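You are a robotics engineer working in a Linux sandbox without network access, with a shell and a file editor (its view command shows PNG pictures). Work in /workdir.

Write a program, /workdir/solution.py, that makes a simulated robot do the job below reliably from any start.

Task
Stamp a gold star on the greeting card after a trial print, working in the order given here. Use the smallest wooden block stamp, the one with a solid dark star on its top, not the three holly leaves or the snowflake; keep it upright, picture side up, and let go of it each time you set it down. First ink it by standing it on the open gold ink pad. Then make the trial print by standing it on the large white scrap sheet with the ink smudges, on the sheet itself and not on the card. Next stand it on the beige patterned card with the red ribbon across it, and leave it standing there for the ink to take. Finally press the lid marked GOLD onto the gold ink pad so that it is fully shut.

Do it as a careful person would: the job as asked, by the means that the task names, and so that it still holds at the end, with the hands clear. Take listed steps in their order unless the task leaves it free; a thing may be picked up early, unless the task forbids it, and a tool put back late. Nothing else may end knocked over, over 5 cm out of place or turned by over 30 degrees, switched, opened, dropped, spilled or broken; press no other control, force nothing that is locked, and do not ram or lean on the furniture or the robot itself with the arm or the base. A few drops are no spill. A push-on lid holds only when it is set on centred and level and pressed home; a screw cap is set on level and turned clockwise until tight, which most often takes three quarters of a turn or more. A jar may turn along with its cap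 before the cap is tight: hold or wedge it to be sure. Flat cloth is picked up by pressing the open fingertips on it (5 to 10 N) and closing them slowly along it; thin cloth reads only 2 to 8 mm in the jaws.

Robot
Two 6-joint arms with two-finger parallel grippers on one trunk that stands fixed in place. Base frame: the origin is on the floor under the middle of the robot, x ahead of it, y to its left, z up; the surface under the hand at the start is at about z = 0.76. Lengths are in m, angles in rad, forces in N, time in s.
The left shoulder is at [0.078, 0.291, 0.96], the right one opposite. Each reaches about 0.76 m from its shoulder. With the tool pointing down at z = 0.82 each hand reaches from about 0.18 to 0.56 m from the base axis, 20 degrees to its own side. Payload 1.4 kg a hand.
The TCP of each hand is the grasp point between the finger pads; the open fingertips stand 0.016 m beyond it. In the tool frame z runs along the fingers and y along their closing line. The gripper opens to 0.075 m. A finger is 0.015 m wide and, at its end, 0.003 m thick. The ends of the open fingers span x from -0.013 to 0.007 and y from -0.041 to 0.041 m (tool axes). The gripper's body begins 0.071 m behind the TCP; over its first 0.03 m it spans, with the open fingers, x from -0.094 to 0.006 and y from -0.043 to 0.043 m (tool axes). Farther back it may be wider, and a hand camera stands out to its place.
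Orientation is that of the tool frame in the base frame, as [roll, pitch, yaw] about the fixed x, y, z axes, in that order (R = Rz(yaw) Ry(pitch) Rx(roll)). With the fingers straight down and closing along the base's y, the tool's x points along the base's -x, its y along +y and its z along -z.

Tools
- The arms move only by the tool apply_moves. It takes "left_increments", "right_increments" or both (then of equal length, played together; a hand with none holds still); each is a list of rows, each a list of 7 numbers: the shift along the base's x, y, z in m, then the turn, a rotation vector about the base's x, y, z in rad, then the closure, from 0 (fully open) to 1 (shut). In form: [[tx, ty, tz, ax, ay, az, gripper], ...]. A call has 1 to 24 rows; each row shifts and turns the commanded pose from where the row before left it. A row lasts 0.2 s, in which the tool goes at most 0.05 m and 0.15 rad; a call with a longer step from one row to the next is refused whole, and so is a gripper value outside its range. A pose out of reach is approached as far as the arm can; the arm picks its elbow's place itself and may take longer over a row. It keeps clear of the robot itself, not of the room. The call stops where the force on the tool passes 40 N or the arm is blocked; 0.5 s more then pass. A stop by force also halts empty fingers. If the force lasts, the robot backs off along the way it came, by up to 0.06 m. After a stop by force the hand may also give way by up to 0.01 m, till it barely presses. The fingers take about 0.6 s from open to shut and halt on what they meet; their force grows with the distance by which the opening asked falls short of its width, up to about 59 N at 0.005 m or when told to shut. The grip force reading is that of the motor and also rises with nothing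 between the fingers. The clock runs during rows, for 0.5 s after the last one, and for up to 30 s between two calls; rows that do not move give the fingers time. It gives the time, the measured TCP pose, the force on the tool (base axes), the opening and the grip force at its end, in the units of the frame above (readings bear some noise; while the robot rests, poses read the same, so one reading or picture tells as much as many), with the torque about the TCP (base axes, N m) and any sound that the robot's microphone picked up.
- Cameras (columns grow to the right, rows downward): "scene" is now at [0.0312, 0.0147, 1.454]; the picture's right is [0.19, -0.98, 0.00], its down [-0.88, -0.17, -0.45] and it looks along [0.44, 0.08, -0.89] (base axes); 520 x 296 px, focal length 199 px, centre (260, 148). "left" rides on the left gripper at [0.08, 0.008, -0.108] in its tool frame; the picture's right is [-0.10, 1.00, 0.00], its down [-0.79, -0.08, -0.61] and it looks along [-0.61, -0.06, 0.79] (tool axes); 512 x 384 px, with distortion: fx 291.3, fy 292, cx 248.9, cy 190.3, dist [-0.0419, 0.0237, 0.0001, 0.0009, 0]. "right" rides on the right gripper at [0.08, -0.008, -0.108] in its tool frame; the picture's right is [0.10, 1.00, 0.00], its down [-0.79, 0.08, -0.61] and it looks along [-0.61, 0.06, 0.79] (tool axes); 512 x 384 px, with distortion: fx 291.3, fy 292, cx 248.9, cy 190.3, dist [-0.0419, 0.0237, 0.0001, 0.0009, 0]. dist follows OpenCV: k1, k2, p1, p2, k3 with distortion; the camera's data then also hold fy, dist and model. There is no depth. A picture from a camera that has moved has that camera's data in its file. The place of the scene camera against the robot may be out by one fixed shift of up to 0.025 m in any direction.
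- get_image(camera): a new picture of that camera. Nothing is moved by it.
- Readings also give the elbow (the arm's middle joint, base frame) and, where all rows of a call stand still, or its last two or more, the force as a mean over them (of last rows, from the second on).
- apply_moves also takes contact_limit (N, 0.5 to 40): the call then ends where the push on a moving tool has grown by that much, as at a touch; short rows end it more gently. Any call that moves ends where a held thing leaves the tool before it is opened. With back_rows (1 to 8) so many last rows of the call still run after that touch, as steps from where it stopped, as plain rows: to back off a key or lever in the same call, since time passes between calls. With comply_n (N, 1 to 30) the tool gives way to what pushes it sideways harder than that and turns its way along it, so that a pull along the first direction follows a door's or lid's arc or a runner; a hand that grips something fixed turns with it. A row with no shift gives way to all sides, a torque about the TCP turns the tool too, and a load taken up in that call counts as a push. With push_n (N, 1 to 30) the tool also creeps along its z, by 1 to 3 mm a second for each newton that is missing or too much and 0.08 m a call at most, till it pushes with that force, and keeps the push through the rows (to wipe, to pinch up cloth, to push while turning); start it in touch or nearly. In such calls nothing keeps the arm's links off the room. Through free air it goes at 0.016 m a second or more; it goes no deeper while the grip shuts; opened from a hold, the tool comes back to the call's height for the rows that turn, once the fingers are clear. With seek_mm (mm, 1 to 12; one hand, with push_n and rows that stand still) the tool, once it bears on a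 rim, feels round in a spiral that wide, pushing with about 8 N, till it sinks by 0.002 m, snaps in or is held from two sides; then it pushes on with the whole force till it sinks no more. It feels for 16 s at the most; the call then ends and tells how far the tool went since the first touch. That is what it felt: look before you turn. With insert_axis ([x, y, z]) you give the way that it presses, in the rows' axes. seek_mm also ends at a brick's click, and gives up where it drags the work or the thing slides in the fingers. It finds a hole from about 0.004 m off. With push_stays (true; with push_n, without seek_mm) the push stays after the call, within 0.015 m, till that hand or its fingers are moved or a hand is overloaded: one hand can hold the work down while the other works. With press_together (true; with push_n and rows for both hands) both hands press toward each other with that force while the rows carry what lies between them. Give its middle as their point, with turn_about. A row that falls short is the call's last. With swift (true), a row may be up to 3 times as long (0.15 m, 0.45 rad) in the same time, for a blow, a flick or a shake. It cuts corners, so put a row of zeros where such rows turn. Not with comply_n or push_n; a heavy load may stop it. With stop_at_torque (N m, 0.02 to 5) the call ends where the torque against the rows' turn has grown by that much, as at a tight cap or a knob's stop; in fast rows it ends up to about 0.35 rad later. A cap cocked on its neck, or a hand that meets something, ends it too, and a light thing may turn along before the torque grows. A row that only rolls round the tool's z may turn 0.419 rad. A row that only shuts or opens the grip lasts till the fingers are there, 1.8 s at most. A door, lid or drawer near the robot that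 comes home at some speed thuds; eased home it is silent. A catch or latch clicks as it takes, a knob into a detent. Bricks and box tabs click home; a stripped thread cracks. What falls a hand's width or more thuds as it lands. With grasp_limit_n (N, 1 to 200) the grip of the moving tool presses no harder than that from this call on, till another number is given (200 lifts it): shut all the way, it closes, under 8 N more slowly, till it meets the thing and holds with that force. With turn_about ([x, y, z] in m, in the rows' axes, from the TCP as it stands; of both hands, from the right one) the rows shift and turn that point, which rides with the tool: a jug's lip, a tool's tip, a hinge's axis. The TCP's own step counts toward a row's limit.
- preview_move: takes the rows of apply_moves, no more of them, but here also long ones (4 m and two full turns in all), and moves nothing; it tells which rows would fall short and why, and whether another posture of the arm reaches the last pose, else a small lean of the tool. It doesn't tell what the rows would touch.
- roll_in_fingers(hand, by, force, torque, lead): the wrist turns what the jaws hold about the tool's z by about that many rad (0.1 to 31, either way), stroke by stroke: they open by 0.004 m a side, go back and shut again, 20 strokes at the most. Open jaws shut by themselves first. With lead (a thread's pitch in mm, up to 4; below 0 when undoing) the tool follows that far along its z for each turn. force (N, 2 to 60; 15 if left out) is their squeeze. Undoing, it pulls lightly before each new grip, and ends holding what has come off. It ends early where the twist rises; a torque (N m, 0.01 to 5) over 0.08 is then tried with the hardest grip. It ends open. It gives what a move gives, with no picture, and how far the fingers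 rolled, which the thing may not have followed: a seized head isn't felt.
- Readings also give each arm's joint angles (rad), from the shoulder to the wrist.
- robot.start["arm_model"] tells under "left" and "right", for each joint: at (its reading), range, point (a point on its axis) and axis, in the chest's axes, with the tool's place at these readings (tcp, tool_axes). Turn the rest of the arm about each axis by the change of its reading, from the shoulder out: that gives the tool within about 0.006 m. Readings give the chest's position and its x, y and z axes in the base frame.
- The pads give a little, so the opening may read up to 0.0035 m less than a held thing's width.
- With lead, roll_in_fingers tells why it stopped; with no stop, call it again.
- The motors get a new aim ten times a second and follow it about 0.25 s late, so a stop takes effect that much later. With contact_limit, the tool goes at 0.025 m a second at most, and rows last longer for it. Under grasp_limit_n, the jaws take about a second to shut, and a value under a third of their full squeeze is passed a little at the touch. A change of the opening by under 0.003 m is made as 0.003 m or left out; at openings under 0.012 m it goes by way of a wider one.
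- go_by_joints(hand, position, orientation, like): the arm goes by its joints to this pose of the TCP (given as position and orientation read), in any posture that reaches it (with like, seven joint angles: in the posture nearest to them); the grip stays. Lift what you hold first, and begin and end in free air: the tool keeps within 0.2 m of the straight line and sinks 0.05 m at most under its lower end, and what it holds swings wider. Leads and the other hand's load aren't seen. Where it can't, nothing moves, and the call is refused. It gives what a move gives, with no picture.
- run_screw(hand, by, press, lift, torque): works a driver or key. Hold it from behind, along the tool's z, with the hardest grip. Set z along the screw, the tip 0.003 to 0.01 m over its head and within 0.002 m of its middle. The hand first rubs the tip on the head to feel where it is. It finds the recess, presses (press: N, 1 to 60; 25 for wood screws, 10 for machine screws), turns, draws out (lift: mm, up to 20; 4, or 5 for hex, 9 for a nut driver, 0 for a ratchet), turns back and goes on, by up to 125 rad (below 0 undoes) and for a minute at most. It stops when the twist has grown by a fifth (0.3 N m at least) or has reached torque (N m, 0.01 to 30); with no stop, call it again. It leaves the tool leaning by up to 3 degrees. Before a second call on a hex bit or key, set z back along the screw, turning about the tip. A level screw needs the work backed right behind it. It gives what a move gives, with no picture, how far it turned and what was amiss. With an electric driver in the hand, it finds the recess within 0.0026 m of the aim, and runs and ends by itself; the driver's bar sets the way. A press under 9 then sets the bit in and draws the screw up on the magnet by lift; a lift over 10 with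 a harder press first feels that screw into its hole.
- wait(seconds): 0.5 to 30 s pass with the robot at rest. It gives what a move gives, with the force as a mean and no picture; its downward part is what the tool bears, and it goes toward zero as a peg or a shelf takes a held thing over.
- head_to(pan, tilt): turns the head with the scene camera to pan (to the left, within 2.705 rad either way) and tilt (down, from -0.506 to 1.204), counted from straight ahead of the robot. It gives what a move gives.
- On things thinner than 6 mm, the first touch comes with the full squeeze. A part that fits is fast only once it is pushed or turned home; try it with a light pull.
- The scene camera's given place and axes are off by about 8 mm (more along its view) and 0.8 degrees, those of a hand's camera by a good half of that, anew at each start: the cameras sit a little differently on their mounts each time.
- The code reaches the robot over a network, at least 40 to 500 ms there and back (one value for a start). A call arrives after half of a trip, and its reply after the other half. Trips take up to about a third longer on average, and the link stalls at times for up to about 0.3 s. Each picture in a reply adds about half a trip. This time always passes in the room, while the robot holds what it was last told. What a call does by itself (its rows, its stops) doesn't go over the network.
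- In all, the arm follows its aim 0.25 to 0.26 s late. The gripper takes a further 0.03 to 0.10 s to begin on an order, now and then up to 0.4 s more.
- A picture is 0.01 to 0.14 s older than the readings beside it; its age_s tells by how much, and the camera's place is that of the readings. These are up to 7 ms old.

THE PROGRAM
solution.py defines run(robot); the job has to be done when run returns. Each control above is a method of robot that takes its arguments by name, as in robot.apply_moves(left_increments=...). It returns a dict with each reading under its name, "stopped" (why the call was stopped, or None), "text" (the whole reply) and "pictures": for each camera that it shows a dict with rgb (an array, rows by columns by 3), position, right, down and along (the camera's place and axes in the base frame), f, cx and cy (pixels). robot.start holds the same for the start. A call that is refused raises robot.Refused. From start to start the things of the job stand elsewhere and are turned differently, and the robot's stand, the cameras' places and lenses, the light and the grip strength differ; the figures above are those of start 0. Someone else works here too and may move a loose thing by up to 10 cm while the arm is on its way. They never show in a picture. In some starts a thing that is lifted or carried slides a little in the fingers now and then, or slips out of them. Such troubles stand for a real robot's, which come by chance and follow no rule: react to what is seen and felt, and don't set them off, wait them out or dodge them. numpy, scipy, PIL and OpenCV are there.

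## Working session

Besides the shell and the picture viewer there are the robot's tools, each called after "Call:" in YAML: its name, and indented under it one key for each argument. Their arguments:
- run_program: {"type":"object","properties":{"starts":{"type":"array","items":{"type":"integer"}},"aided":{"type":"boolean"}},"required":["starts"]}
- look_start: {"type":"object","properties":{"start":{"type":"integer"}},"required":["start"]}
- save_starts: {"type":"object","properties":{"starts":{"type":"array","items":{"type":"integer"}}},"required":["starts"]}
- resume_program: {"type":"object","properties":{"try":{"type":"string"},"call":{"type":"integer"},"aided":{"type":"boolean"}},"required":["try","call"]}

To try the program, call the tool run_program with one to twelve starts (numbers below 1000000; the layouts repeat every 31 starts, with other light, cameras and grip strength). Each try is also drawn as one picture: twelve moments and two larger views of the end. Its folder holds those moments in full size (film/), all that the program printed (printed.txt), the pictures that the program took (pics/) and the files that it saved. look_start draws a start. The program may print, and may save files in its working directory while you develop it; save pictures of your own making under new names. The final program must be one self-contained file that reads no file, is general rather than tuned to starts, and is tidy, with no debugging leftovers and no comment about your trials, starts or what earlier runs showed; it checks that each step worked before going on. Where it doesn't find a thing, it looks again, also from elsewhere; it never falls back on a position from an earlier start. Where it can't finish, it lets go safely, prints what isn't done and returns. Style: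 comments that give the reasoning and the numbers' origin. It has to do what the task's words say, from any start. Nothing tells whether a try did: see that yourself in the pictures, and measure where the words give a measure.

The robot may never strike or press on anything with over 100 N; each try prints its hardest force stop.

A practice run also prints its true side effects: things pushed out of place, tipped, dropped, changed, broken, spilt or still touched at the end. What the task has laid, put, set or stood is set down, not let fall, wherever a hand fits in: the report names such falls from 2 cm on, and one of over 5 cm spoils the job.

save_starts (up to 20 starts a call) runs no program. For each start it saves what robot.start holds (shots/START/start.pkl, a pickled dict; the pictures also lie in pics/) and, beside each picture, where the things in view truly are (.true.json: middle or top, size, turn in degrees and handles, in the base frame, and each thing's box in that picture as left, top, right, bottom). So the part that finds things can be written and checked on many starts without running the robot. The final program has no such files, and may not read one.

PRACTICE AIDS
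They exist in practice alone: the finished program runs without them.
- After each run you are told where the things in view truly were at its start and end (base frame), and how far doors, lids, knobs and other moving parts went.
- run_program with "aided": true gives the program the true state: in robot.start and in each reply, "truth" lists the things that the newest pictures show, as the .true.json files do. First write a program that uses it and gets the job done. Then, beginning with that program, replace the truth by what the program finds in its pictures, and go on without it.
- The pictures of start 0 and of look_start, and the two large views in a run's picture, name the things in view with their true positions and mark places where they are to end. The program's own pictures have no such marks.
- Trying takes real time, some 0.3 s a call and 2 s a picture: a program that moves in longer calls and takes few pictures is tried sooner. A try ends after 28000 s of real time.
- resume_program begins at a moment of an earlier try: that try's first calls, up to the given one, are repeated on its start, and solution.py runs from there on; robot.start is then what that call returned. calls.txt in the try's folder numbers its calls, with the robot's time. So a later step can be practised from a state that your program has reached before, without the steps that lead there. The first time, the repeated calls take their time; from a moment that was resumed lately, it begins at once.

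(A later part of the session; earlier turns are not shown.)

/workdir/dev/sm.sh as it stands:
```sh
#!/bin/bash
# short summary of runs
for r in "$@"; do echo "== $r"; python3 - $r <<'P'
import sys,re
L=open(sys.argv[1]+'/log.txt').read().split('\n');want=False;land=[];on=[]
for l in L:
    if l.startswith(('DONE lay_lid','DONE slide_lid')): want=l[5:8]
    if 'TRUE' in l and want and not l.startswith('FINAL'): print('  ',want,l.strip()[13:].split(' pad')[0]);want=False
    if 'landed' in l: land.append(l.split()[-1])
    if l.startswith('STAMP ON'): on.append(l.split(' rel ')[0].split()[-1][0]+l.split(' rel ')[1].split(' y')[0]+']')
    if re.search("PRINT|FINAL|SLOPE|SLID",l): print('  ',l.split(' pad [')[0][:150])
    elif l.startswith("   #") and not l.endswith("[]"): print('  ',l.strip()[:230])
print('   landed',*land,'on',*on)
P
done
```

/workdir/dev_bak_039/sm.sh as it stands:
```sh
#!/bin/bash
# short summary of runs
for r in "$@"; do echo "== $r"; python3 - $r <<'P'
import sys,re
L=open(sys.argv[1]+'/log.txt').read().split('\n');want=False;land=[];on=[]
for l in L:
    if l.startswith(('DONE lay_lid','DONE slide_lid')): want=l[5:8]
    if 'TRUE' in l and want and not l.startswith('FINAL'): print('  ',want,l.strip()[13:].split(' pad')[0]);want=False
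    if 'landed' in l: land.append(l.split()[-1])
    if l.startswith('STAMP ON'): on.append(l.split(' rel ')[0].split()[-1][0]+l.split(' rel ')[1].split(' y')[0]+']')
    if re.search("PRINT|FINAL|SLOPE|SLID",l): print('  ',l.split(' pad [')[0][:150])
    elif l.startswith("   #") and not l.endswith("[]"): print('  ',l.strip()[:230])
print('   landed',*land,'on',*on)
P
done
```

Call:
run_program:
  starts: [20,19,29,30,9,15,22,24]
  aided: true

```text
start 20: the program ran to its end; ended at 354 s after 171 calls; force stops 0; side effects: none; picture: runs/040_start20/film.png
truly, at the start (base frame, m): star stamp middle [0.434, -0.187, 0.772], turned 92.0 degrees; gold ink pad middle [0.501, -0.059, 0.768], turned -75.0 degrees; scrap card sheet middle [0.404, 0.146, 0.76], turned 88.0 degrees; acetate card front middle [0.405, 0.181, 0.761], turned 43.0 degrees; gold ink pad lid middle [0.37, -0.07, 0.766], turned 90.0 degrees; red ink pad lid middle [0.335, -0.32, 0.773], turned 92.0 degrees; red ink pad middle [0.335, -0.32, 0.768], turned 92.0 degrees; navy eraser block middle [0.357, 0.37, 0.77], turned 76.0 degrees; gold border sticker middle [0.547, 0.184, 0.761], turned 108.0 degrees; white foam tape roll middle [0.386, 0.381, 0.782], turned 77.0 degrees; gem sticker sheet middle [0.565, 0.188, 0.76], turned 108.0 degrees; brown ink pad lid middle [0.35, -0.415, 0.773], turned 178.0 degrees; brown ink pad middle [0.35, -0.415, 0.768], turned 178.0 degrees; grey sanding block middle [0.469, 0.37, 0.78], turned 78.0 degrees; pearl sticker sheet middle [0.551, 0.257, 0.76], turned 80.0 degrees; clear plastic tray middle [0.43, 0.387, 0.775], turned 76.0 degrees
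truly, at the end (base frame, m): star stamp middle [0.402, 0.182, 0.773], turned 165.0 degrees; gold ink pad middle [0.501, -0.059, 0.768], turned -75.0 degrees; scrap card sheet middle [0.404, 0.146, 0.76], turned 88.0 degrees; acetate card front middle [0.405, 0.181, 0.761], turned 43.0 degrees; brown ink pad lid middle [0.35, -0.415, 0.773], turned 178.0 degrees; brown ink pad middle [0.35, -0.415, 0.768], turned 178.0 degrees; red ink pad lid middle [0.335, -0.32, 0.773], turned 92.0 degrees; seal press lever middle [0.398, 0.605, 0.83], turned to 24.0 degrees (shut 24.0, open 0.0); red ink pad middle [0.335, -0.32, 0.768], turned 92.0 degrees; navy eraser block middle [0.357, 0.37, 0.77], turned 76.0 degrees; white foam tape roll middle [0.386, 0.381, 0.782], turned 77.0 degrees; seal press middle [0.402, 0.605, 0.777], turned 90.0 degrees; clear plastic tray middle [0.43, 0.387, 0.775], turned 76.0 degrees; embossing machine crank middle [0.525, -0.456, 0.906], turned to 0.0 degrees (shut 0.0, open 360.0); black foam stamping mat middle [0.445, 0.385, 0.77], turned 77.0 degrees; tag punch lever middle [0.402, 0.725, 0.835], turned to 24.0 degrees (shut 24.0, open 0.0)
truly, parts that move: seal press lever turns from 24 (shut) to 0 (open) degrees: 24 at the start, 24 to 24 on the way, 24 at the end; tag punch lever turns from 24 (shut) to 0 (open) degrees: 24 at the start, 24 to 24 on the way, 24 at the end; stamping platform lid turns from 0 (shut) to 115 (open) degrees: -0.2 at the start, -0.2 to -0.2 on the way, -0.2 at the end; embossing machine crank turns from 0 (shut) to 360 (open) degrees: 0 at the start, 0 to 0 on the way, 0 at the end
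Done: the stamp stands on the card and the ink pad is shut.

start 19: the program ran to its end; ended at 308 s after 183 calls; force stops 0; side effects: none; picture: runs/040_start19/film.png
truly, at the start (base frame, m): star stamp middle [0.331, -0.117, 0.772], turned 58.0 degrees; gold ink pad middle [0.422, -0.089, 0.768], turned 8.0 degrees; scrap card sheet middle [0.354, 0.196, 0.76], turned 88.0 degrees; acetate card front middle [0.355, 0.232, 0.761], turned 43.0 degrees; gold ink pad lid middle [0.32, -0.02, 0.766], turned 90.0 degrees; gold border sticker middle [0.497, 0.234, 0.761], turned 108.0 degrees; red ink pad lid middle [0.285, -0.27, 0.773], turned 92.0 degrees; red ink pad middle [0.285, -0.27, 0.768], turned 92.0 degrees; gem sticker sheet middle [0.515, 0.238, 0.76], turned 108.0 degrees; holly stamp middle [0.54, 0.08, 0.772], turned 90.0 degrees; pearl sticker sheet middle [0.5, 0.308, 0.76], turned 80.0 degrees; navy eraser block middle [0.307, 0.42, 0.77], turned 76.0 degrees; white foam tape roll middle [0.336, 0.431, 0.782], turned 77.0 degrees; grey sanding block middle [0.419, 0.42, 0.78], turned 78.0 degrees; square stamp block middle [0.56, -0.015, 0.766], turned 81.0 degrees; brown ink pad lid middle [0.3, -0.365, 0.773], turned 178.0 degrees
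truly, at the end (base frame, m): star stamp middle [0.357, 0.233, 0.773], turned 75.0 degrees; gold ink pad middle [0.417, -0.09, 0.768], turned 7.0 degrees; scrap card sheet middle [0.355, 0.198, 0.76], turned 88.0 degrees; acetate card front middle [0.355, 0.232, 0.761], turned 43.0 degrees; navy eraser block middle [0.307, 0.42, 0.77], turned 76.0 degrees; white foam tape roll middle [0.336, 0.431, 0.782], turned 77.0 degrees; brown ink pad lid middle [0.3, -0.365, 0.773], turned 178.0 degrees; brown ink pad middle [0.3, -0.365, 0.768], turned 178.0 degrees; clear plastic tray middle [0.379, 0.438, 0.775], turned 76.0 degrees; black foam stamping mat middle [0.394, 0.435, 0.77], turned 77.0 degrees; seal press lever middle [0.348, 0.655, 0.83], turned to 24.0 degrees (shut 24.0, open 0.0); red ink pad lid middle [0.285, -0.27, 0.773], turned 92.0 degrees; red ink pad middle [0.285, -0.27, 0.768], turned 92.0 degrees; embossing machine crank middle [0.475, -0.406, 0.906], turned to 0.0 degrees (shut 0.0, open 360.0); grey sanding block middle [0.419, 0.42, 0.78], turned 78.0 degrees; seal press middle [0.352, 0.655, 0.777], turned 90.0 degrees
truly, parts that move: embossing machine crank turns from 0 (shut) to 360 (open) degrees: 0 at the start, 0 to 0 on the way, 0 at the end; stamping platform lid turns from 0 (shut) to 115 (open) degrees: -0.2 at the start, -0.2 to -0.2 on the way, -0.2 at the end; seal press lever turns from 24 (shut) to 0 (open) degrees: 24 at the start, 24 to 24 on the way, 24 at the end
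Done: the stamp stands on the card and the ink pad is shut.

start 29: the program ran to its end; ended at 375 s after 173 calls; force stops 0; side effects: none; picture: runs/040_start29/film.png
truly, at the start (base frame, m): star stamp middle [0.438, -0.177, 0.772], turned -155.0 degrees; gold ink pad middle [0.481, -0.079, 0.768], turned -69.0 degrees; scrap card sheet middle [0.404, 0.146, 0.76], turned 88.0 degrees; acetate card front middle [0.405, 0.181, 0.761], turned 43.0 degrees; gold ink pad lid middle [0.37, -0.07, 0.766], turned 90.0 degrees; red ink pad lid middle [0.335, -0.32, 0.773], turned 92.0 degrees; red ink pad middle [0.335, -0.32, 0.768], turned 92.0 degrees; stamping platform lid middle [0.57, -0.29, 0.78], turned to -0.2 degrees (shut 0.0, open 115.0); snowflake stamp middle [0.615, -0.15, 0.772], turned 102.0 degrees; greeting cling stamp middle [0.575, -0.29, 0.775], turned 90.0 degrees; stamping platform middle [0.57, -0.29, 0.772], turned 90.0 degrees; square stamp block middle [0.61, -0.065, 0.766], turned 81.0 degrees; brown ink pad lid middle [0.35, -0.415, 0.773], turned 178.0 degrees; brown ink pad middle [0.35, -0.415, 0.768], turned 178.0 degrees; gold border sticker middle [0.547, 0.184, 0.761], turned 108.0 degrees; holly stamp middle [0.59, 0.03, 0.772], turned 90.0 degrees
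truly, at the end (base frame, m): star stamp middle [0.406, 0.183, 0.773], turned -108.0 degrees; gold ink pad middle [0.478, -0.08, 0.768], turned -69.0 degrees; scrap card sheet middle [0.404, 0.147, 0.76], turned 88.0 degrees; acetate card front middle [0.405, 0.182, 0.761], turned 43.0 degrees; brown ink pad lid middle [0.35, -0.415, 0.773], turned 178.0 degrees; brown ink pad middle [0.35, -0.415, 0.768], turned 178.0 degrees; red ink pad lid middle [0.335, -0.32, 0.773], turned 92.0 degrees; white foam tape roll middle [0.386, 0.381, 0.782], turned 77.0 degrees; seal press lever middle [0.398, 0.605, 0.83], turned to 24.0 degrees (shut 24.0, open 0.0); red ink pad middle [0.335, -0.32, 0.768], turned 92.0 degrees; clear plastic tray middle [0.43, 0.387, 0.775], turned 76.0 degrees; seal press middle [0.402, 0.605, 0.777], turned 90.0 degrees; black foam stamping mat middle [0.445, 0.385, 0.77], turned 77.0 degrees; embossing machine crank middle [0.525, -0.456, 0.906], turned to 0.0 degrees (shut 0.0, open 360.0); grey sanding block middle [0.469, 0.37, 0.78], turned 78.0 degrees; tag punch lever middle [0.402, 0.725, 0.835], turned to 24.0 degrees (shut 24.0, open 0.0)
truly, parts that move: stamping platform lid turns from 0 (shut) to 115 (open) degrees: -0.2 at the start, -0.2 to -0.2 on the way, -0.2 at the end; embossing machine crank turns from 0 (shut) to 360 (open) degrees: 0 at the start, 0 to 0 on the way, 0 at the end; seal press lever turns from 24 (shut) to 0 (open) degrees: 24 at the start, 24 to 24 on the way, 24 at the end; tag punch lever turns from 24 (shut) to 0 (open) degrees: 24 at the start, 24 to 24 on the way, 24 at the end
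Done: the stamp stands on the card and the ink pad is shut.

start 30: the program ran to its end; ended at 292 s after 170 calls; force stops 0; side effects: none; picture: runs/040_start30/film.png
truly, at the start (base frame, m): star stamp middle [0.5, -0.183, 0.772], turned -157.0 degrees; gold ink pad middle [0.483, -0.097, 0.768], turned -14.0 degrees; scrap card sheet middle [0.404, 0.096, 0.76], turned 88.0 degrees; acetate card front middle [0.405, 0.132, 0.761], turned 43.0 degrees; brown ink pad lid middle [0.35, -0.465, 0.773], turned 178.0 degrees; brown ink pad middle [0.35, -0.465, 0.768], turned 178.0 degrees; navy eraser block middle [0.357, 0.32, 0.77], turned 76.0 degrees; white foam tape roll middle [0.386, 0.331, 0.782], turned 77.0 degrees; red ink pad lid middle [0.335, -0.37, 0.773], turned 92.0 degrees; red ink pad middle [0.335, -0.37, 0.768], turned 92.0 degrees; grey sanding block middle [0.469, 0.32, 0.78], turned 78.0 degrees; clear plastic tray middle [0.429, 0.338, 0.775], turned 76.0 degrees; black foam stamping mat middle [0.445, 0.335, 0.77], turned 77.0 degrees; gold border sticker middle [0.547, 0.134, 0.761], turned 108.0 degrees; pearl sticker sheet middle [0.55, 0.208, 0.76], turned 80.0 degrees; gem sticker sheet middle [0.565, 0.138, 0.76], turned 108.0 degrees
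truly, at the end (base frame, m): star stamp middle [0.4, 0.134, 0.773], turned -111.0 degrees; gold ink pad middle [0.481, -0.102, 0.768], turned -15.0 degrees; scrap card sheet middle [0.404, 0.096, 0.76], turned 88.0 degrees; acetate card front middle [0.405, 0.131, 0.761], turned 43.0 degrees; brown ink pad lid middle [0.35, -0.465, 0.773], turned 178.0 degrees; red ink pad lid middle [0.335, -0.37, 0.773], turned 92.0 degrees; brown ink pad middle [0.35, -0.465, 0.768], turned 178.0 degrees; seal press lever middle [0.398, 0.555, 0.83], turned to 24.0 degrees (shut 24.0, open 0.0); red ink pad middle [0.335, -0.37, 0.768], turned 92.0 degrees; navy eraser block middle [0.357, 0.32, 0.77], turned 76.0 degrees; white foam tape roll middle [0.386, 0.331, 0.782], turned 77.0 degrees; seal press middle [0.402, 0.555, 0.777], turned 90.0 degrees; tag punch lever middle [0.401, 0.675, 0.835], turned to 24.0 degrees (shut 24.0, open 0.0); embossing machine crank middle [0.525, -0.506, 0.906], turned to 0.0 degrees (shut 0.0, open 360.0); clear plastic tray middle [0.429, 0.338, 0.775], turned 76.0 degrees; black foam stamping mat middle [0.445, 0.335, 0.77], turned 77.0 degrees
truly, parts that move: seal press lever turns from 24 (shut) to 0 (open) degrees: 24 at the start, 24 to 24 on the way, 24 at the end; embossing machine crank turns from 0 (shut) to 360 (open) degrees: 0 at the start, 0 to 0 on the way, 0 at the end; stamping platform lid turns from 0 (shut) to 115 (open) degrees: -0.2 at the start, -0.2 to -0.2 on the way, -0.2 at the end; tag punch lever turns from 24 (shut) to 0 (open) degrees: 24 at the start, 24 to 24 on the way, 24 at the end
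Done: the stamp stands on the card and the ink pad is shut.

start 9: the program ran to its end; ended at 315 s after 163 calls; force stops 0; side effects: none; picture: runs/040_start9/film.png
truly, at the start (base frame, m): star stamp middle [0.434, -0.221, 0.772], turned 25.0 degrees; gold ink pad middle [0.43, -0.12, 0.768], turned 90.0 degrees; scrap card sheet middle [0.354, 0.096, 0.76], turned 88.0 degrees; acetate card front middle [0.355, 0.131, 0.761], turned 43.0 degrees; brown ink pad lid middle [0.3, -0.465, 0.773], turned 178.0 degrees; brown ink pad middle [0.3, -0.465, 0.768], turned 178.0 degrees; red ink pad lid middle [0.285, -0.37, 0.773], turned 92.0 degrees; red ink pad middle [0.285, -0.37, 0.768], turned 92.0 degrees; embossing machine crank middle [0.475, -0.506, 0.906], turned to 0.0 degrees (shut 0.0, open 360.0); gold ink pad lid middle [0.32, -0.12, 0.766], turned 90.0 degrees; embossing machine roller middle [0.475, -0.645, 0.824], turned to 0.0 degrees (shut 0.0, open 360.0); embossing machine middle [0.475, -0.645, 0.849], turned 90.0 degrees; gold border sticker middle [0.497, 0.134, 0.761], turned 108.0 degrees; navy eraser block middle [0.307, 0.32, 0.77], turned 76.0 degrees; white foam tape roll middle [0.336, 0.331, 0.782], turned 77.0 degrees; gem sticker sheet middle [0.515, 0.138, 0.76], turned 108.0 degrees
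truly, at the end (base frame, m): star stamp middle [0.356, 0.133, 0.773], turned 62.0 degrees; gold ink pad middle [0.429, -0.12, 0.768], turned 89.0 degrees; scrap card sheet middle [0.355, 0.097, 0.76], turned 88.0 degrees; acetate card front middle [0.355, 0.132, 0.761], turned 43.0 degrees; brown ink pad lid middle [0.3, -0.465, 0.773], turned 178.0 degrees; seal press lever middle [0.348, 0.555, 0.83], turned to 24.0 degrees (shut 24.0, open 0.0); brown ink pad middle [0.3, -0.465, 0.768], turned 178.0 degrees; red ink pad lid middle [0.285, -0.37, 0.773], turned 92.0 degrees; red ink pad middle [0.285, -0.37, 0.768], turned 92.0 degrees; white foam tape roll middle [0.336, 0.331, 0.782], turned 77.0 degrees; seal press middle [0.352, 0.555, 0.777], turned 90.0 degrees; embossing machine crank middle [0.475, -0.506, 0.906], turned to 0.0 degrees (shut 0.0, open 360.0); tag punch lever middle [0.352, 0.675, 0.835], turned to 24.0 degrees (shut 24.0, open 0.0); clear plastic tray middle [0.38, 0.337, 0.775], turned 76.0 degrees; black foam stamping mat middle [0.395, 0.335, 0.77], turned 77.0 degrees; grey sanding block middle [0.419, 0.32, 0.78], turned 78.0 degrees
truly, parts that move: embossing machine crank turns from 0 (shut) to 360 (open) degrees: 0 at the start, 0 to 0 on the way, 0 at the end; embossing machine roller turns from 0 (shut) to 360 (open) degrees: 0 at the start, 0 to 0 on the way, 0 at the end; stamping platform lid turns from 0 (shut) to 115 (open) degrees: -0.2 at the start, -0.2 to -0.2 on the way, -0.2 at the end; seal press lever turns from 24 (shut) to 0 (open) degrees: 24 at the start, 24 to 24 on the way, 24 at the end; tag punch lever turns from 24 (shut) to 0 (open) degrees: 24 at the start, 24 to 24 on the way, 24 at the end
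Done: the stamp stands on the card and the ink pad is shut.

start 15: the program ran to its end; ended at 389 s after 209 calls; force stops 0; side effects: none; picture: runs/040_start15/film.png
truly, at the start (base frame, m): star stamp middle [0.577, -0.158, 0.772], turned -114.0 degrees; gold ink pad middle [0.557, -0.079, 0.768], turned -3.0 degrees; scrap card sheet middle [0.454, 0.146, 0.76], turned 88.0 degrees; acetate card front middle [0.455, 0.181, 0.761], turned 43.0 degrees; brown ink pad lid middle [0.4, -0.415, 0.773], turned 178.0 degrees; brown ink pad middle [0.4, -0.415, 0.768], turned 178.0 degrees; embossing machine crank middle [0.575, -0.456, 0.906], turned to 0.0 degrees (shut 0.0, open 360.0); red ink pad lid middle [0.385, -0.32, 0.773], turned 92.0 degrees; red ink pad middle [0.385, -0.32, 0.768], turned 92.0 degrees; embossing machine roller middle [0.575, -0.595, 0.824], turned to 0.0 degrees (shut 0.0, open 360.0); embossing machine middle [0.575, -0.595, 0.849], turned 90.0 degrees; navy eraser block middle [0.407, 0.37, 0.77], turned 76.0 degrees; white foam tape roll middle [0.436, 0.381, 0.782], turned 77.0 degrees; gold ink pad lid middle [0.42, -0.07, 0.766], turned 90.0 degrees; clear plastic tray middle [0.48, 0.387, 0.775], turned 76.0 degrees; grey sanding block middle [0.519, 0.37, 0.78], turned 78.0 degrees
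truly, at the end (base frame, m): star stamp middle [0.45, 0.18, 0.773], turned -18.0 degrees; gold ink pad middle [0.556, -0.083, 0.768], turned -3.0 degrees; scrap card sheet middle [0.453, 0.145, 0.76], turned 88.0 degrees; acetate card front middle [0.455, 0.181, 0.761], turned 43.0 degrees; brown ink pad lid middle [0.4, -0.415, 0.773], turned 178.0 degrees; brown ink pad middle [0.4, -0.415, 0.768], turned 178.0 degrees; red ink pad lid middle [0.385, -0.32, 0.773], turned 92.0 degrees; white foam tape roll middle [0.436, 0.381, 0.782], turned 77.0 degrees; red ink pad middle [0.385, -0.32, 0.768], turned 92.0 degrees; seal press lever middle [0.448, 0.605, 0.83], turned to 24.0 degrees (shut 24.0, open 0.0); clear plastic tray middle [0.48, 0.387, 0.775], turned 76.0 degrees; black foam stamping mat middle [0.495, 0.385, 0.77], turned 77.0 degrees; seal press middle [0.452, 0.605, 0.777], turned 90.0 degrees; grey sanding block middle [0.519, 0.37, 0.78], turned 78.0 degrees; embossing machine crank middle [0.575, -0.456, 0.906], turned to 0.0 degrees (shut 0.0, open 360.0); tag punch lever middle [0.452, 0.725, 0.835], turned to 24.0 degrees (shut 24.0, open 0.0)
truly, parts that move: embossing machine crank turns from 0 (shut) to 360 (open) degrees: 0 at the start, 0 to 0 on the way, 0 at the end; embossing machine roller turns from 0 (shut) to 360 (open) degrees: 0 at the start, 0 to 0 on the way, 0 at the end; seal press lever turns from 24 (shut) to 0 (open) degrees: 24 at the start, 24 to 24 on the way, 24 at the end; stamping platform lid turns from 0 (shut) to 115 (open) degrees: -0.2 at the start, -0.2 to -0.2 on the way, -0.2 at the end; tag punch lever turns from 24 (shut) to 0 (open) degrees: 24 at the start, 24 to 24 on the way, 24 at the end
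Beginning again: the GOLD lid doesn't lie square on the pad.
Done: the stamp stands on the card and the ink pad is shut.

start 22: the program ran to its end; ended at 356 s after 181 calls; force stops 0; side effects: none; picture: runs/040_start22/film.png
truly, at the start (base frame, m): star stamp middle [0.495, -0.173, 0.772], turned 3.0 degrees; gold ink pad middle [0.554, -0.061, 0.768], turned -140.0 degrees; scrap card sheet middle [0.454, 0.146, 0.76], turned 88.0 degrees; acetate card front middle [0.455, 0.181, 0.761], turned 43.0 degrees; brown ink pad lid middle [0.4, -0.415, 0.773], turned 178.0 degrees; brown ink pad middle [0.4, -0.415, 0.768], turned 178.0 degrees; navy eraser block middle [0.407, 0.37, 0.77], turned 76.0 degrees; white foam tape roll middle [0.436, 0.381, 0.782], turned 77.0 degrees; red ink pad lid middle [0.385, -0.32, 0.773], turned 92.0 degrees; red ink pad middle [0.385, -0.32, 0.768], turned 92.0 degrees; gold ink pad lid middle [0.42, -0.07, 0.766], turned 90.0 degrees; gold border sticker middle [0.597, 0.184, 0.761], turned 108.0 degrees; grey sanding block middle [0.519, 0.37, 0.78], turned 78.0 degrees; clear plastic tray middle [0.48, 0.387, 0.775], turned 76.0 degrees; black foam stamping mat middle [0.495, 0.385, 0.77], turned 77.0 degrees; gem sticker sheet middle [0.615, 0.188, 0.76], turned 108.0 degrees
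truly, at the end (base frame, m): star stamp middle [0.458, 0.184, 0.773], turned 72.0 degrees; gold ink pad middle [0.553, -0.052, 0.768], turned -140.0 degrees; scrap card sheet middle [0.456, 0.149, 0.76], turned 88.0 degrees; acetate card front middle [0.457, 0.183, 0.761], turned 43.0 degrees; brown ink pad lid middle [0.4, -0.415, 0.773], turned 178.0 degrees; brown ink pad middle [0.4, -0.415, 0.768], turned 178.0 degrees; red ink pad lid middle [0.385, -0.32, 0.773], turned 92.0 degrees; navy eraser block middle [0.407, 0.37, 0.77], turned 76.0 degrees; red ink pad middle [0.385, -0.32, 0.768], turned 92.0 degrees; white foam tape roll middle [0.436, 0.381, 0.782], turned 77.0 degrees; seal press lever middle [0.448, 0.605, 0.83], turned to 24.0 degrees (shut 24.0, open 0.0); clear plastic tray middle [0.48, 0.387, 0.775], turned 76.0 degrees; seal press middle [0.452, 0.605, 0.777], turned 90.0 degrees; black foam stamping mat middle [0.495, 0.385, 0.77], turned 77.0 degrees; embossing machine crank middle [0.575, -0.456, 0.906], turned to 0.0 degrees (shut 0.0, open 360.0); grey sanding block middle [0.519, 0.37, 0.78], turned 78.0 degrees
truly, parts that move: embossing machine crank turns from 0 (shut) to 360 (open) degrees: 0 at the start, 0 to 0 on the way, 0 at the end; seal press lever turns from 24 (shut) to 0 (open) degrees: 24 at the start, 24 to 24 on the way, 24 at the end; stamping platform lid turns from 0 (shut) to 115 (open) degrees: -0.2 at the start, -0.2 to -0.2 on the way, -0.2 at the end; tag punch lever turns from 24 (shut) to 0 (open) degrees: 24 at the start, 24 to 24 on the way, 24 at the end
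Done: the stamp stands on the card and the ink pad is shut.

start 24: the program ran to its end; ended at 310 s after 176 calls; force stops 0; side effects: none; picture: runs/040_start24/film.png
truly, at the start (base frame, m): star stamp middle [0.583, -0.17, 0.772], turned -70.0 degrees; gold ink pad middle [0.506, -0.07, 0.768], turned 92.0 degrees; scrap card sheet middle [0.454, 0.146, 0.76], turned 88.0 degrees; acetate card front middle [0.455, 0.181, 0.761], turned 43.0 degrees; brown ink pad lid middle [0.4, -0.415, 0.773], turned 178.0 degrees; brown ink pad middle [0.4, -0.415, 0.768], turned 178.0 degrees; embossing machine crank middle [0.575, -0.456, 0.906], turned to 0.0 degrees (shut 0.0, open 360.0); red ink pad lid middle [0.385, -0.32, 0.773], turned 92.0 degrees; red ink pad middle [0.385, -0.32, 0.768], turned 92.0 degrees; embossing machine roller middle [0.575, -0.595, 0.824], turned to 0.0 degrees (shut 0.0, open 360.0); embossing machine middle [0.575, -0.595, 0.849], turned 90.0 degrees; navy eraser block middle [0.407, 0.37, 0.77], turned 76.0 degrees; gold ink pad lid middle [0.42, -0.07, 0.766], turned 90.0 degrees; white foam tape roll middle [0.436, 0.381, 0.782], turned 77.0 degrees; clear plastic tray middle [0.48, 0.387, 0.775], turned 76.0 degrees; grey sanding block middle [0.519, 0.37, 0.78], turned 78.0 degrees
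truly, at the end (base frame, m): star stamp middle [0.454, 0.183, 0.773], turned -21.0 degrees; gold ink pad middle [0.504, -0.07, 0.768], turned 92.0 degrees; scrap card sheet middle [0.454, 0.147, 0.76], turned 88.0 degrees; acetate card front middle [0.455, 0.182, 0.761], turned 43.0 degrees; brown ink pad lid middle [0.4, -0.415, 0.773], turned 178.0 degrees; brown ink pad middle [0.4, -0.415, 0.768], turned 178.0 degrees; navy eraser block middle [0.407, 0.37, 0.77], turned 76.0 degrees; red ink pad lid middle [0.385, -0.32, 0.773], turned 92.0 degrees; red ink pad middle [0.385, -0.32, 0.768], turned 92.0 degrees; white foam tape roll middle [0.436, 0.381, 0.782], turned 77.0 degrees; seal press lever middle [0.448, 0.605, 0.83], turned to 24.0 degrees (shut 24.0, open 0.0); clear plastic tray middle [0.48, 0.387, 0.775], turned 76.0 degrees; seal press middle [0.452, 0.605, 0.777], turned 90.0 degrees; black foam stamping mat middle [0.495, 0.385, 0.77], turned 77.0 degrees; embossing machine crank middle [0.575, -0.456, 0.906], turned to 0.0 degrees (shut 0.0, open 360.0); grey sanding block middle [0.519, 0.37, 0.78], turned 78.0 degrees
truly, parts that move: embossing machine crank turns from 0 (shut) to 360 (open) degrees: 0 at the start, 0 to 0 on the way, 0 at the end; embossing machine roller turns from 0 (shut) to 360 (open) degrees: 0 at the start, 0 to 0 on the way, 0 at the end; seal press lever turns from 24 (shut) to 0 (open) degrees: 24 at the start, 24 to 24 on the way, 24 at the end; stamping platform lid turns from 0 (shut) to 115 (open) degrees: -0.2 at the start, -0.2 to -0.2 on the way, -0.2 at the end; tag punch lever turns from 24 (shut) to 0 (open) degrees: 24 at the start, 24 to 24 on the way, 24 at the end
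Done: the stamp stands on the card and the ink pad is shut.
```

```bash
cd /workdir; dev/sm.sh runs/040_*; for r in runs/040_*; do echo $r; grep -B12 'DONE lay_lid' $r/log.txt | grep 'GL' | tail -6 | tr '\n' ' ' | sed 's/  */ /g'; echo; done
```

```text
== runs/040_start15
   lay [5.5 5.6] dyaw 0 tilt 7 z [0.763, 0.789]
   PRINT Beginning again: the GOLD lid doesn't lie square on the pad.
   lay [1.  0.1] dyaw 0 tilt 0 z [0.769, 0.781]
   SLOPE -0.011 side -0.025
   sli [0. 0.] dyaw 0 tilt 0 z [0.769, 0.781]
   #196 t=364.5 {} [551.1 -68.4 800.5] [3.7, 2.9, 11.1] 0.0 ['heard: snap']
   FINAL TRUE lid-pad [0. 0.] dyaw 0 tilt 0 z [0.767, 0.779]
   PRINT Done: the stamp stands on the card and the ink pad is shut.
   landed 15.8 2.5 1.0 on T[1.3 0.1 16.2] T[-0.9 -0.3 0.4] T[-2.8 3.2 1.0] T[-1.8 3.1 1.1]
== runs/040_start19
   lay [3.1 0.8] dyaw 0 tilt 2 z [0.768, 0.783]
   SLOPE 0.031 side -0.004
   SLID
   sli [0. 0.] dyaw 0 tilt 0 z [0.769, 0.781]
   #170 t=285.0 {} [413.6 -82.4 793.2] [-1.1, 0.6, 15.9] 0.0 ['heard: snap']
   FINAL TRUE lid-pad [0. 0.] dyaw 0 tilt 0 z [0.767, 0.779]
   PRINT Done: the stamp stands on the card and the ink pad is shut.
   landed 17.9 5.3 2.3 on T[0.6 -0.6 15.7] T[-0.5 0.0 0.8] T[2.0 -0.3 1.3] T[3.1 -0.5 1.0]
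== runs/040_start20
   lay [0. 0.] dyaw 0 tilt 0 z [0.769, 0.781]
   SLOPE 0.002 side 0.001
   sli [-1.   0.3] dyaw 0 tilt 0 z [0.769, 0.781]
   #158 t=328.3 {} [501.9 -56.7 794.7] [4.2, 2.1, 12.5] 0.0 ['heard: snap']
   FINAL TRUE lid-pad [0. 0.] dyaw 0 tilt 0 z [0.767, 0.779]
   PRINT Done: the stamp stands on the card and the ink pad is shut.
   landed 16.5 3.8 0.5 on T[-0.5 1.6 15.8] T[2.1 -0.6 0.3] T[-1.3 2.7 1.2] T[-0.3 2.3 1.0]
== runs/040_start22
   lay [0. 0.] dyaw -1 tilt 0 z [0.769, 0.781]
   SLOPE 0.002 side -0.007
   sli [0. 0.] dyaw 0 tilt 0 z [0.769, 0.781]
   #168 t=330.0 {} [552.5 -55.5 795.4] [3.3, 1.5, 11.6] 0.0 ['heard: snap']
   FINAL TRUE lid-pad [0. 0.] dyaw 0 tilt 0 z [0.767, 0.779]
   PRINT Done: the stamp stands on the card and the ink pad is shut.
   landed 15.4 2.1 3.3 on T[-1.4 0.4 17.1] T[2.6 1.9 0.1] T[1.0 0.1 1.3] T[2.6 -0.3 1.0]
== runs/040_start24
   lay [0.1 1. ] dyaw 0 tilt 0 z [0.769, 0.781]
   SLOPE 0.001 side -0.002
   sli [0. 0.] dyaw -1 tilt 0 z [0.769, 0.781]
   #163 t=288.3 {} [506.5 -74.6 792.7] [2.7, 0.5, 16.3] 0.0 ['heard: snap']
   FINAL TRUE lid-pad [0. 0.] dyaw 0 tilt 0 z [0.767, 0.779]
   PRINT Done: the stamp stands on the card and the ink pad is shut.
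   landed 16.1 1.9 2.8 on T[1.2 -0.2 15.4] T[0.9 0.4 -0.0] T[0.6 2.4 1.1] T[2.1 2.1 1.0]
== runs/040_start29
   lay [0. 0.] dyaw 0 tilt 0 z [0.769, 0.781]
   SLOPE -0.000 side 0.009
   sli [ 0.9 -0.3] dyaw -1 tilt 0 z [0.769, 0.781]
   #160 t=346.1 {} [486.6 -71.4 794.9] [5.7, 2.6, 15.2] 0.0 ['heard: snap']
   FINAL TRUE lid-pad [0. 0.] dyaw -1 tilt 0 z [0.767, 0.779]
   PRINT Done: the stamp stands on the card and the ink pad is shut.
   landed 17.6 3.5 2.2 on T[-0.8 2.0 15.9] T[1.0 0.7 0.6] T[1.8 0.3 1.1] T[2.5 -0.1 1.4]
== runs/040_start30
   lay [5.6 2.3] dyaw 0 tilt 4 z [0.767, 0.787]
   SLOPE 0.055 side 0.068
   SLID
   sli [0. 0.] dyaw 1 tilt 0 z [0.769, 0.781]
   #157 t=268.5 {} [482.9 -93.4 794.9] [-1.4, 1.3, 13.9] 0.0 ['heard: snap']
   FINAL TRUE lid-pad [0. 0.] dyaw 1 tilt 0 z [0.767, 0.779]
   PRINT Done: the stamp stands on the card and the ink pad is shut.
   landed 16.5 4.6 0.7 on T[0.7 0.7 15.5] T[0.4 0.7 0.5] T[-1.6 5.7 1.0] T[-0.8 5.5 1.4]
== runs/040_start9
   lay [0. 0.] dyaw 0 tilt 0 z [0.769, 0.781]
   SLOPE -0.001 side 0.007
   sli [0. 0.] dyaw -1 tilt 0 z [0.769, 0.781]
   #150 t=289.7 {} [ 436.1 -117.3  794.5] [-0.2, -1.2, 11.6] 0.0 ['heard: snap']
   FINAL TRUE lid-pad [0. 0.] dyaw 0 tilt 0 z [0.767, 0.779]
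   PRINT Done: the stamp stands on the card and the ink pad is shut.
   landed 15.6 4.0 0.5 on T[-0.5 -1.4 15.5] T[-1.1 -0.9 0.2] T[1.4 0.9 1.1] T[3.0 1.1 -2.0]
runs/040_start15
 GL z25.2 res [-1.6 0.5 -3.9] GL z22.2 res [-1.5 -0.1 0. ] GL z18.2 res [3. 3.2 5.3] GL z29.6 res [ 0.1 -0.6 2. ] GL z26.6 res [3.6 2.3 6.7] GL z22.6 res [-2.6 -1.3 -0.3] 
runs/040_start19
 GL z39.7 res [-0.5 1.5 0.6] GL z35.6 res [ 1.1 -0.6 0.2] GL z35.2 res [-0.7 -1.2 -2. ] GL z21.2 res [ 0.1 -1.2 1.8] GL z18.2 res [-0.7 -1.1 0.7] GL z14.2 res [ 0.6 0.1 -0. ] 
runs/040_start20
 GL z35.4 res [ 0.3 -0.4 0.7] GL z35.1 res [-0.1 1. 1.5] GL z21.1 res [-0.1 -0.7 1.1] GL z18.1 res [0. 1.9 0.1] GL z14.1 res [ 0. -1. -1.5] 
runs/040_start22
 GL z38.4 res [ 0.4 -0.5 0.7] GL z38.2 res [-3.3 1.2 -6.8] GL z24.2 res [ 1.6 -0.3 4.2] GL z24.2 res [ 0.9 -0.1 1.7] GL z21.2 res [0.2 0.6 1.1] GL z17.2 res [ 0.1 -0.1 -0.2] 
runs/040_start24
 GL z37.4 res [-1.2 -1.5 0.4] GL z37.6 res [-2. -1. 0.6] GL z23.6 res [-1.3 0.3 -0.4] GL z20.6 res [-0.6 -0.2 2.1] GL z16.6 res [-0.3 -0.5 0.7] 
runs/040_start29
 GL z35.8 res [ 1.1 -0.9 0.2] GL z35.6 res [-0. 1.1 -3.1] GL z21.6 res [ 0.7 -1.9 2.4] GL z21.6 res [ 0.4 1.1 -1.6] GL z18.6 res [-0.2 -0.2 2. ] GL z14.6 res [0.1 1.3 0.3] 
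runs/040_start30
 GL z34.5 res [-3.1 -0.9 -4.2] GL z34.7 res [ 0.6 -1.2 0. ] GL z20.7 res [1.7 0.8 2.7] GL z17.7 res [ 0.5 -0.4 0.6] GL z13.7 res [2.5 2.1 1.6] 
runs/040_start9
 GL z38.9 res [0.6 0.5 1.2] GL z34.1 res [ 1.2 -2.2 -0.1] GL z33.2 res [-0.3 1.5 -3.4] GL z19.2 res [0.6 0.3 0.5] GL z16.2 res [-0.2 0.7 -0.7] GL z12.2 res [-0.2 0.2 -0.1] 
```

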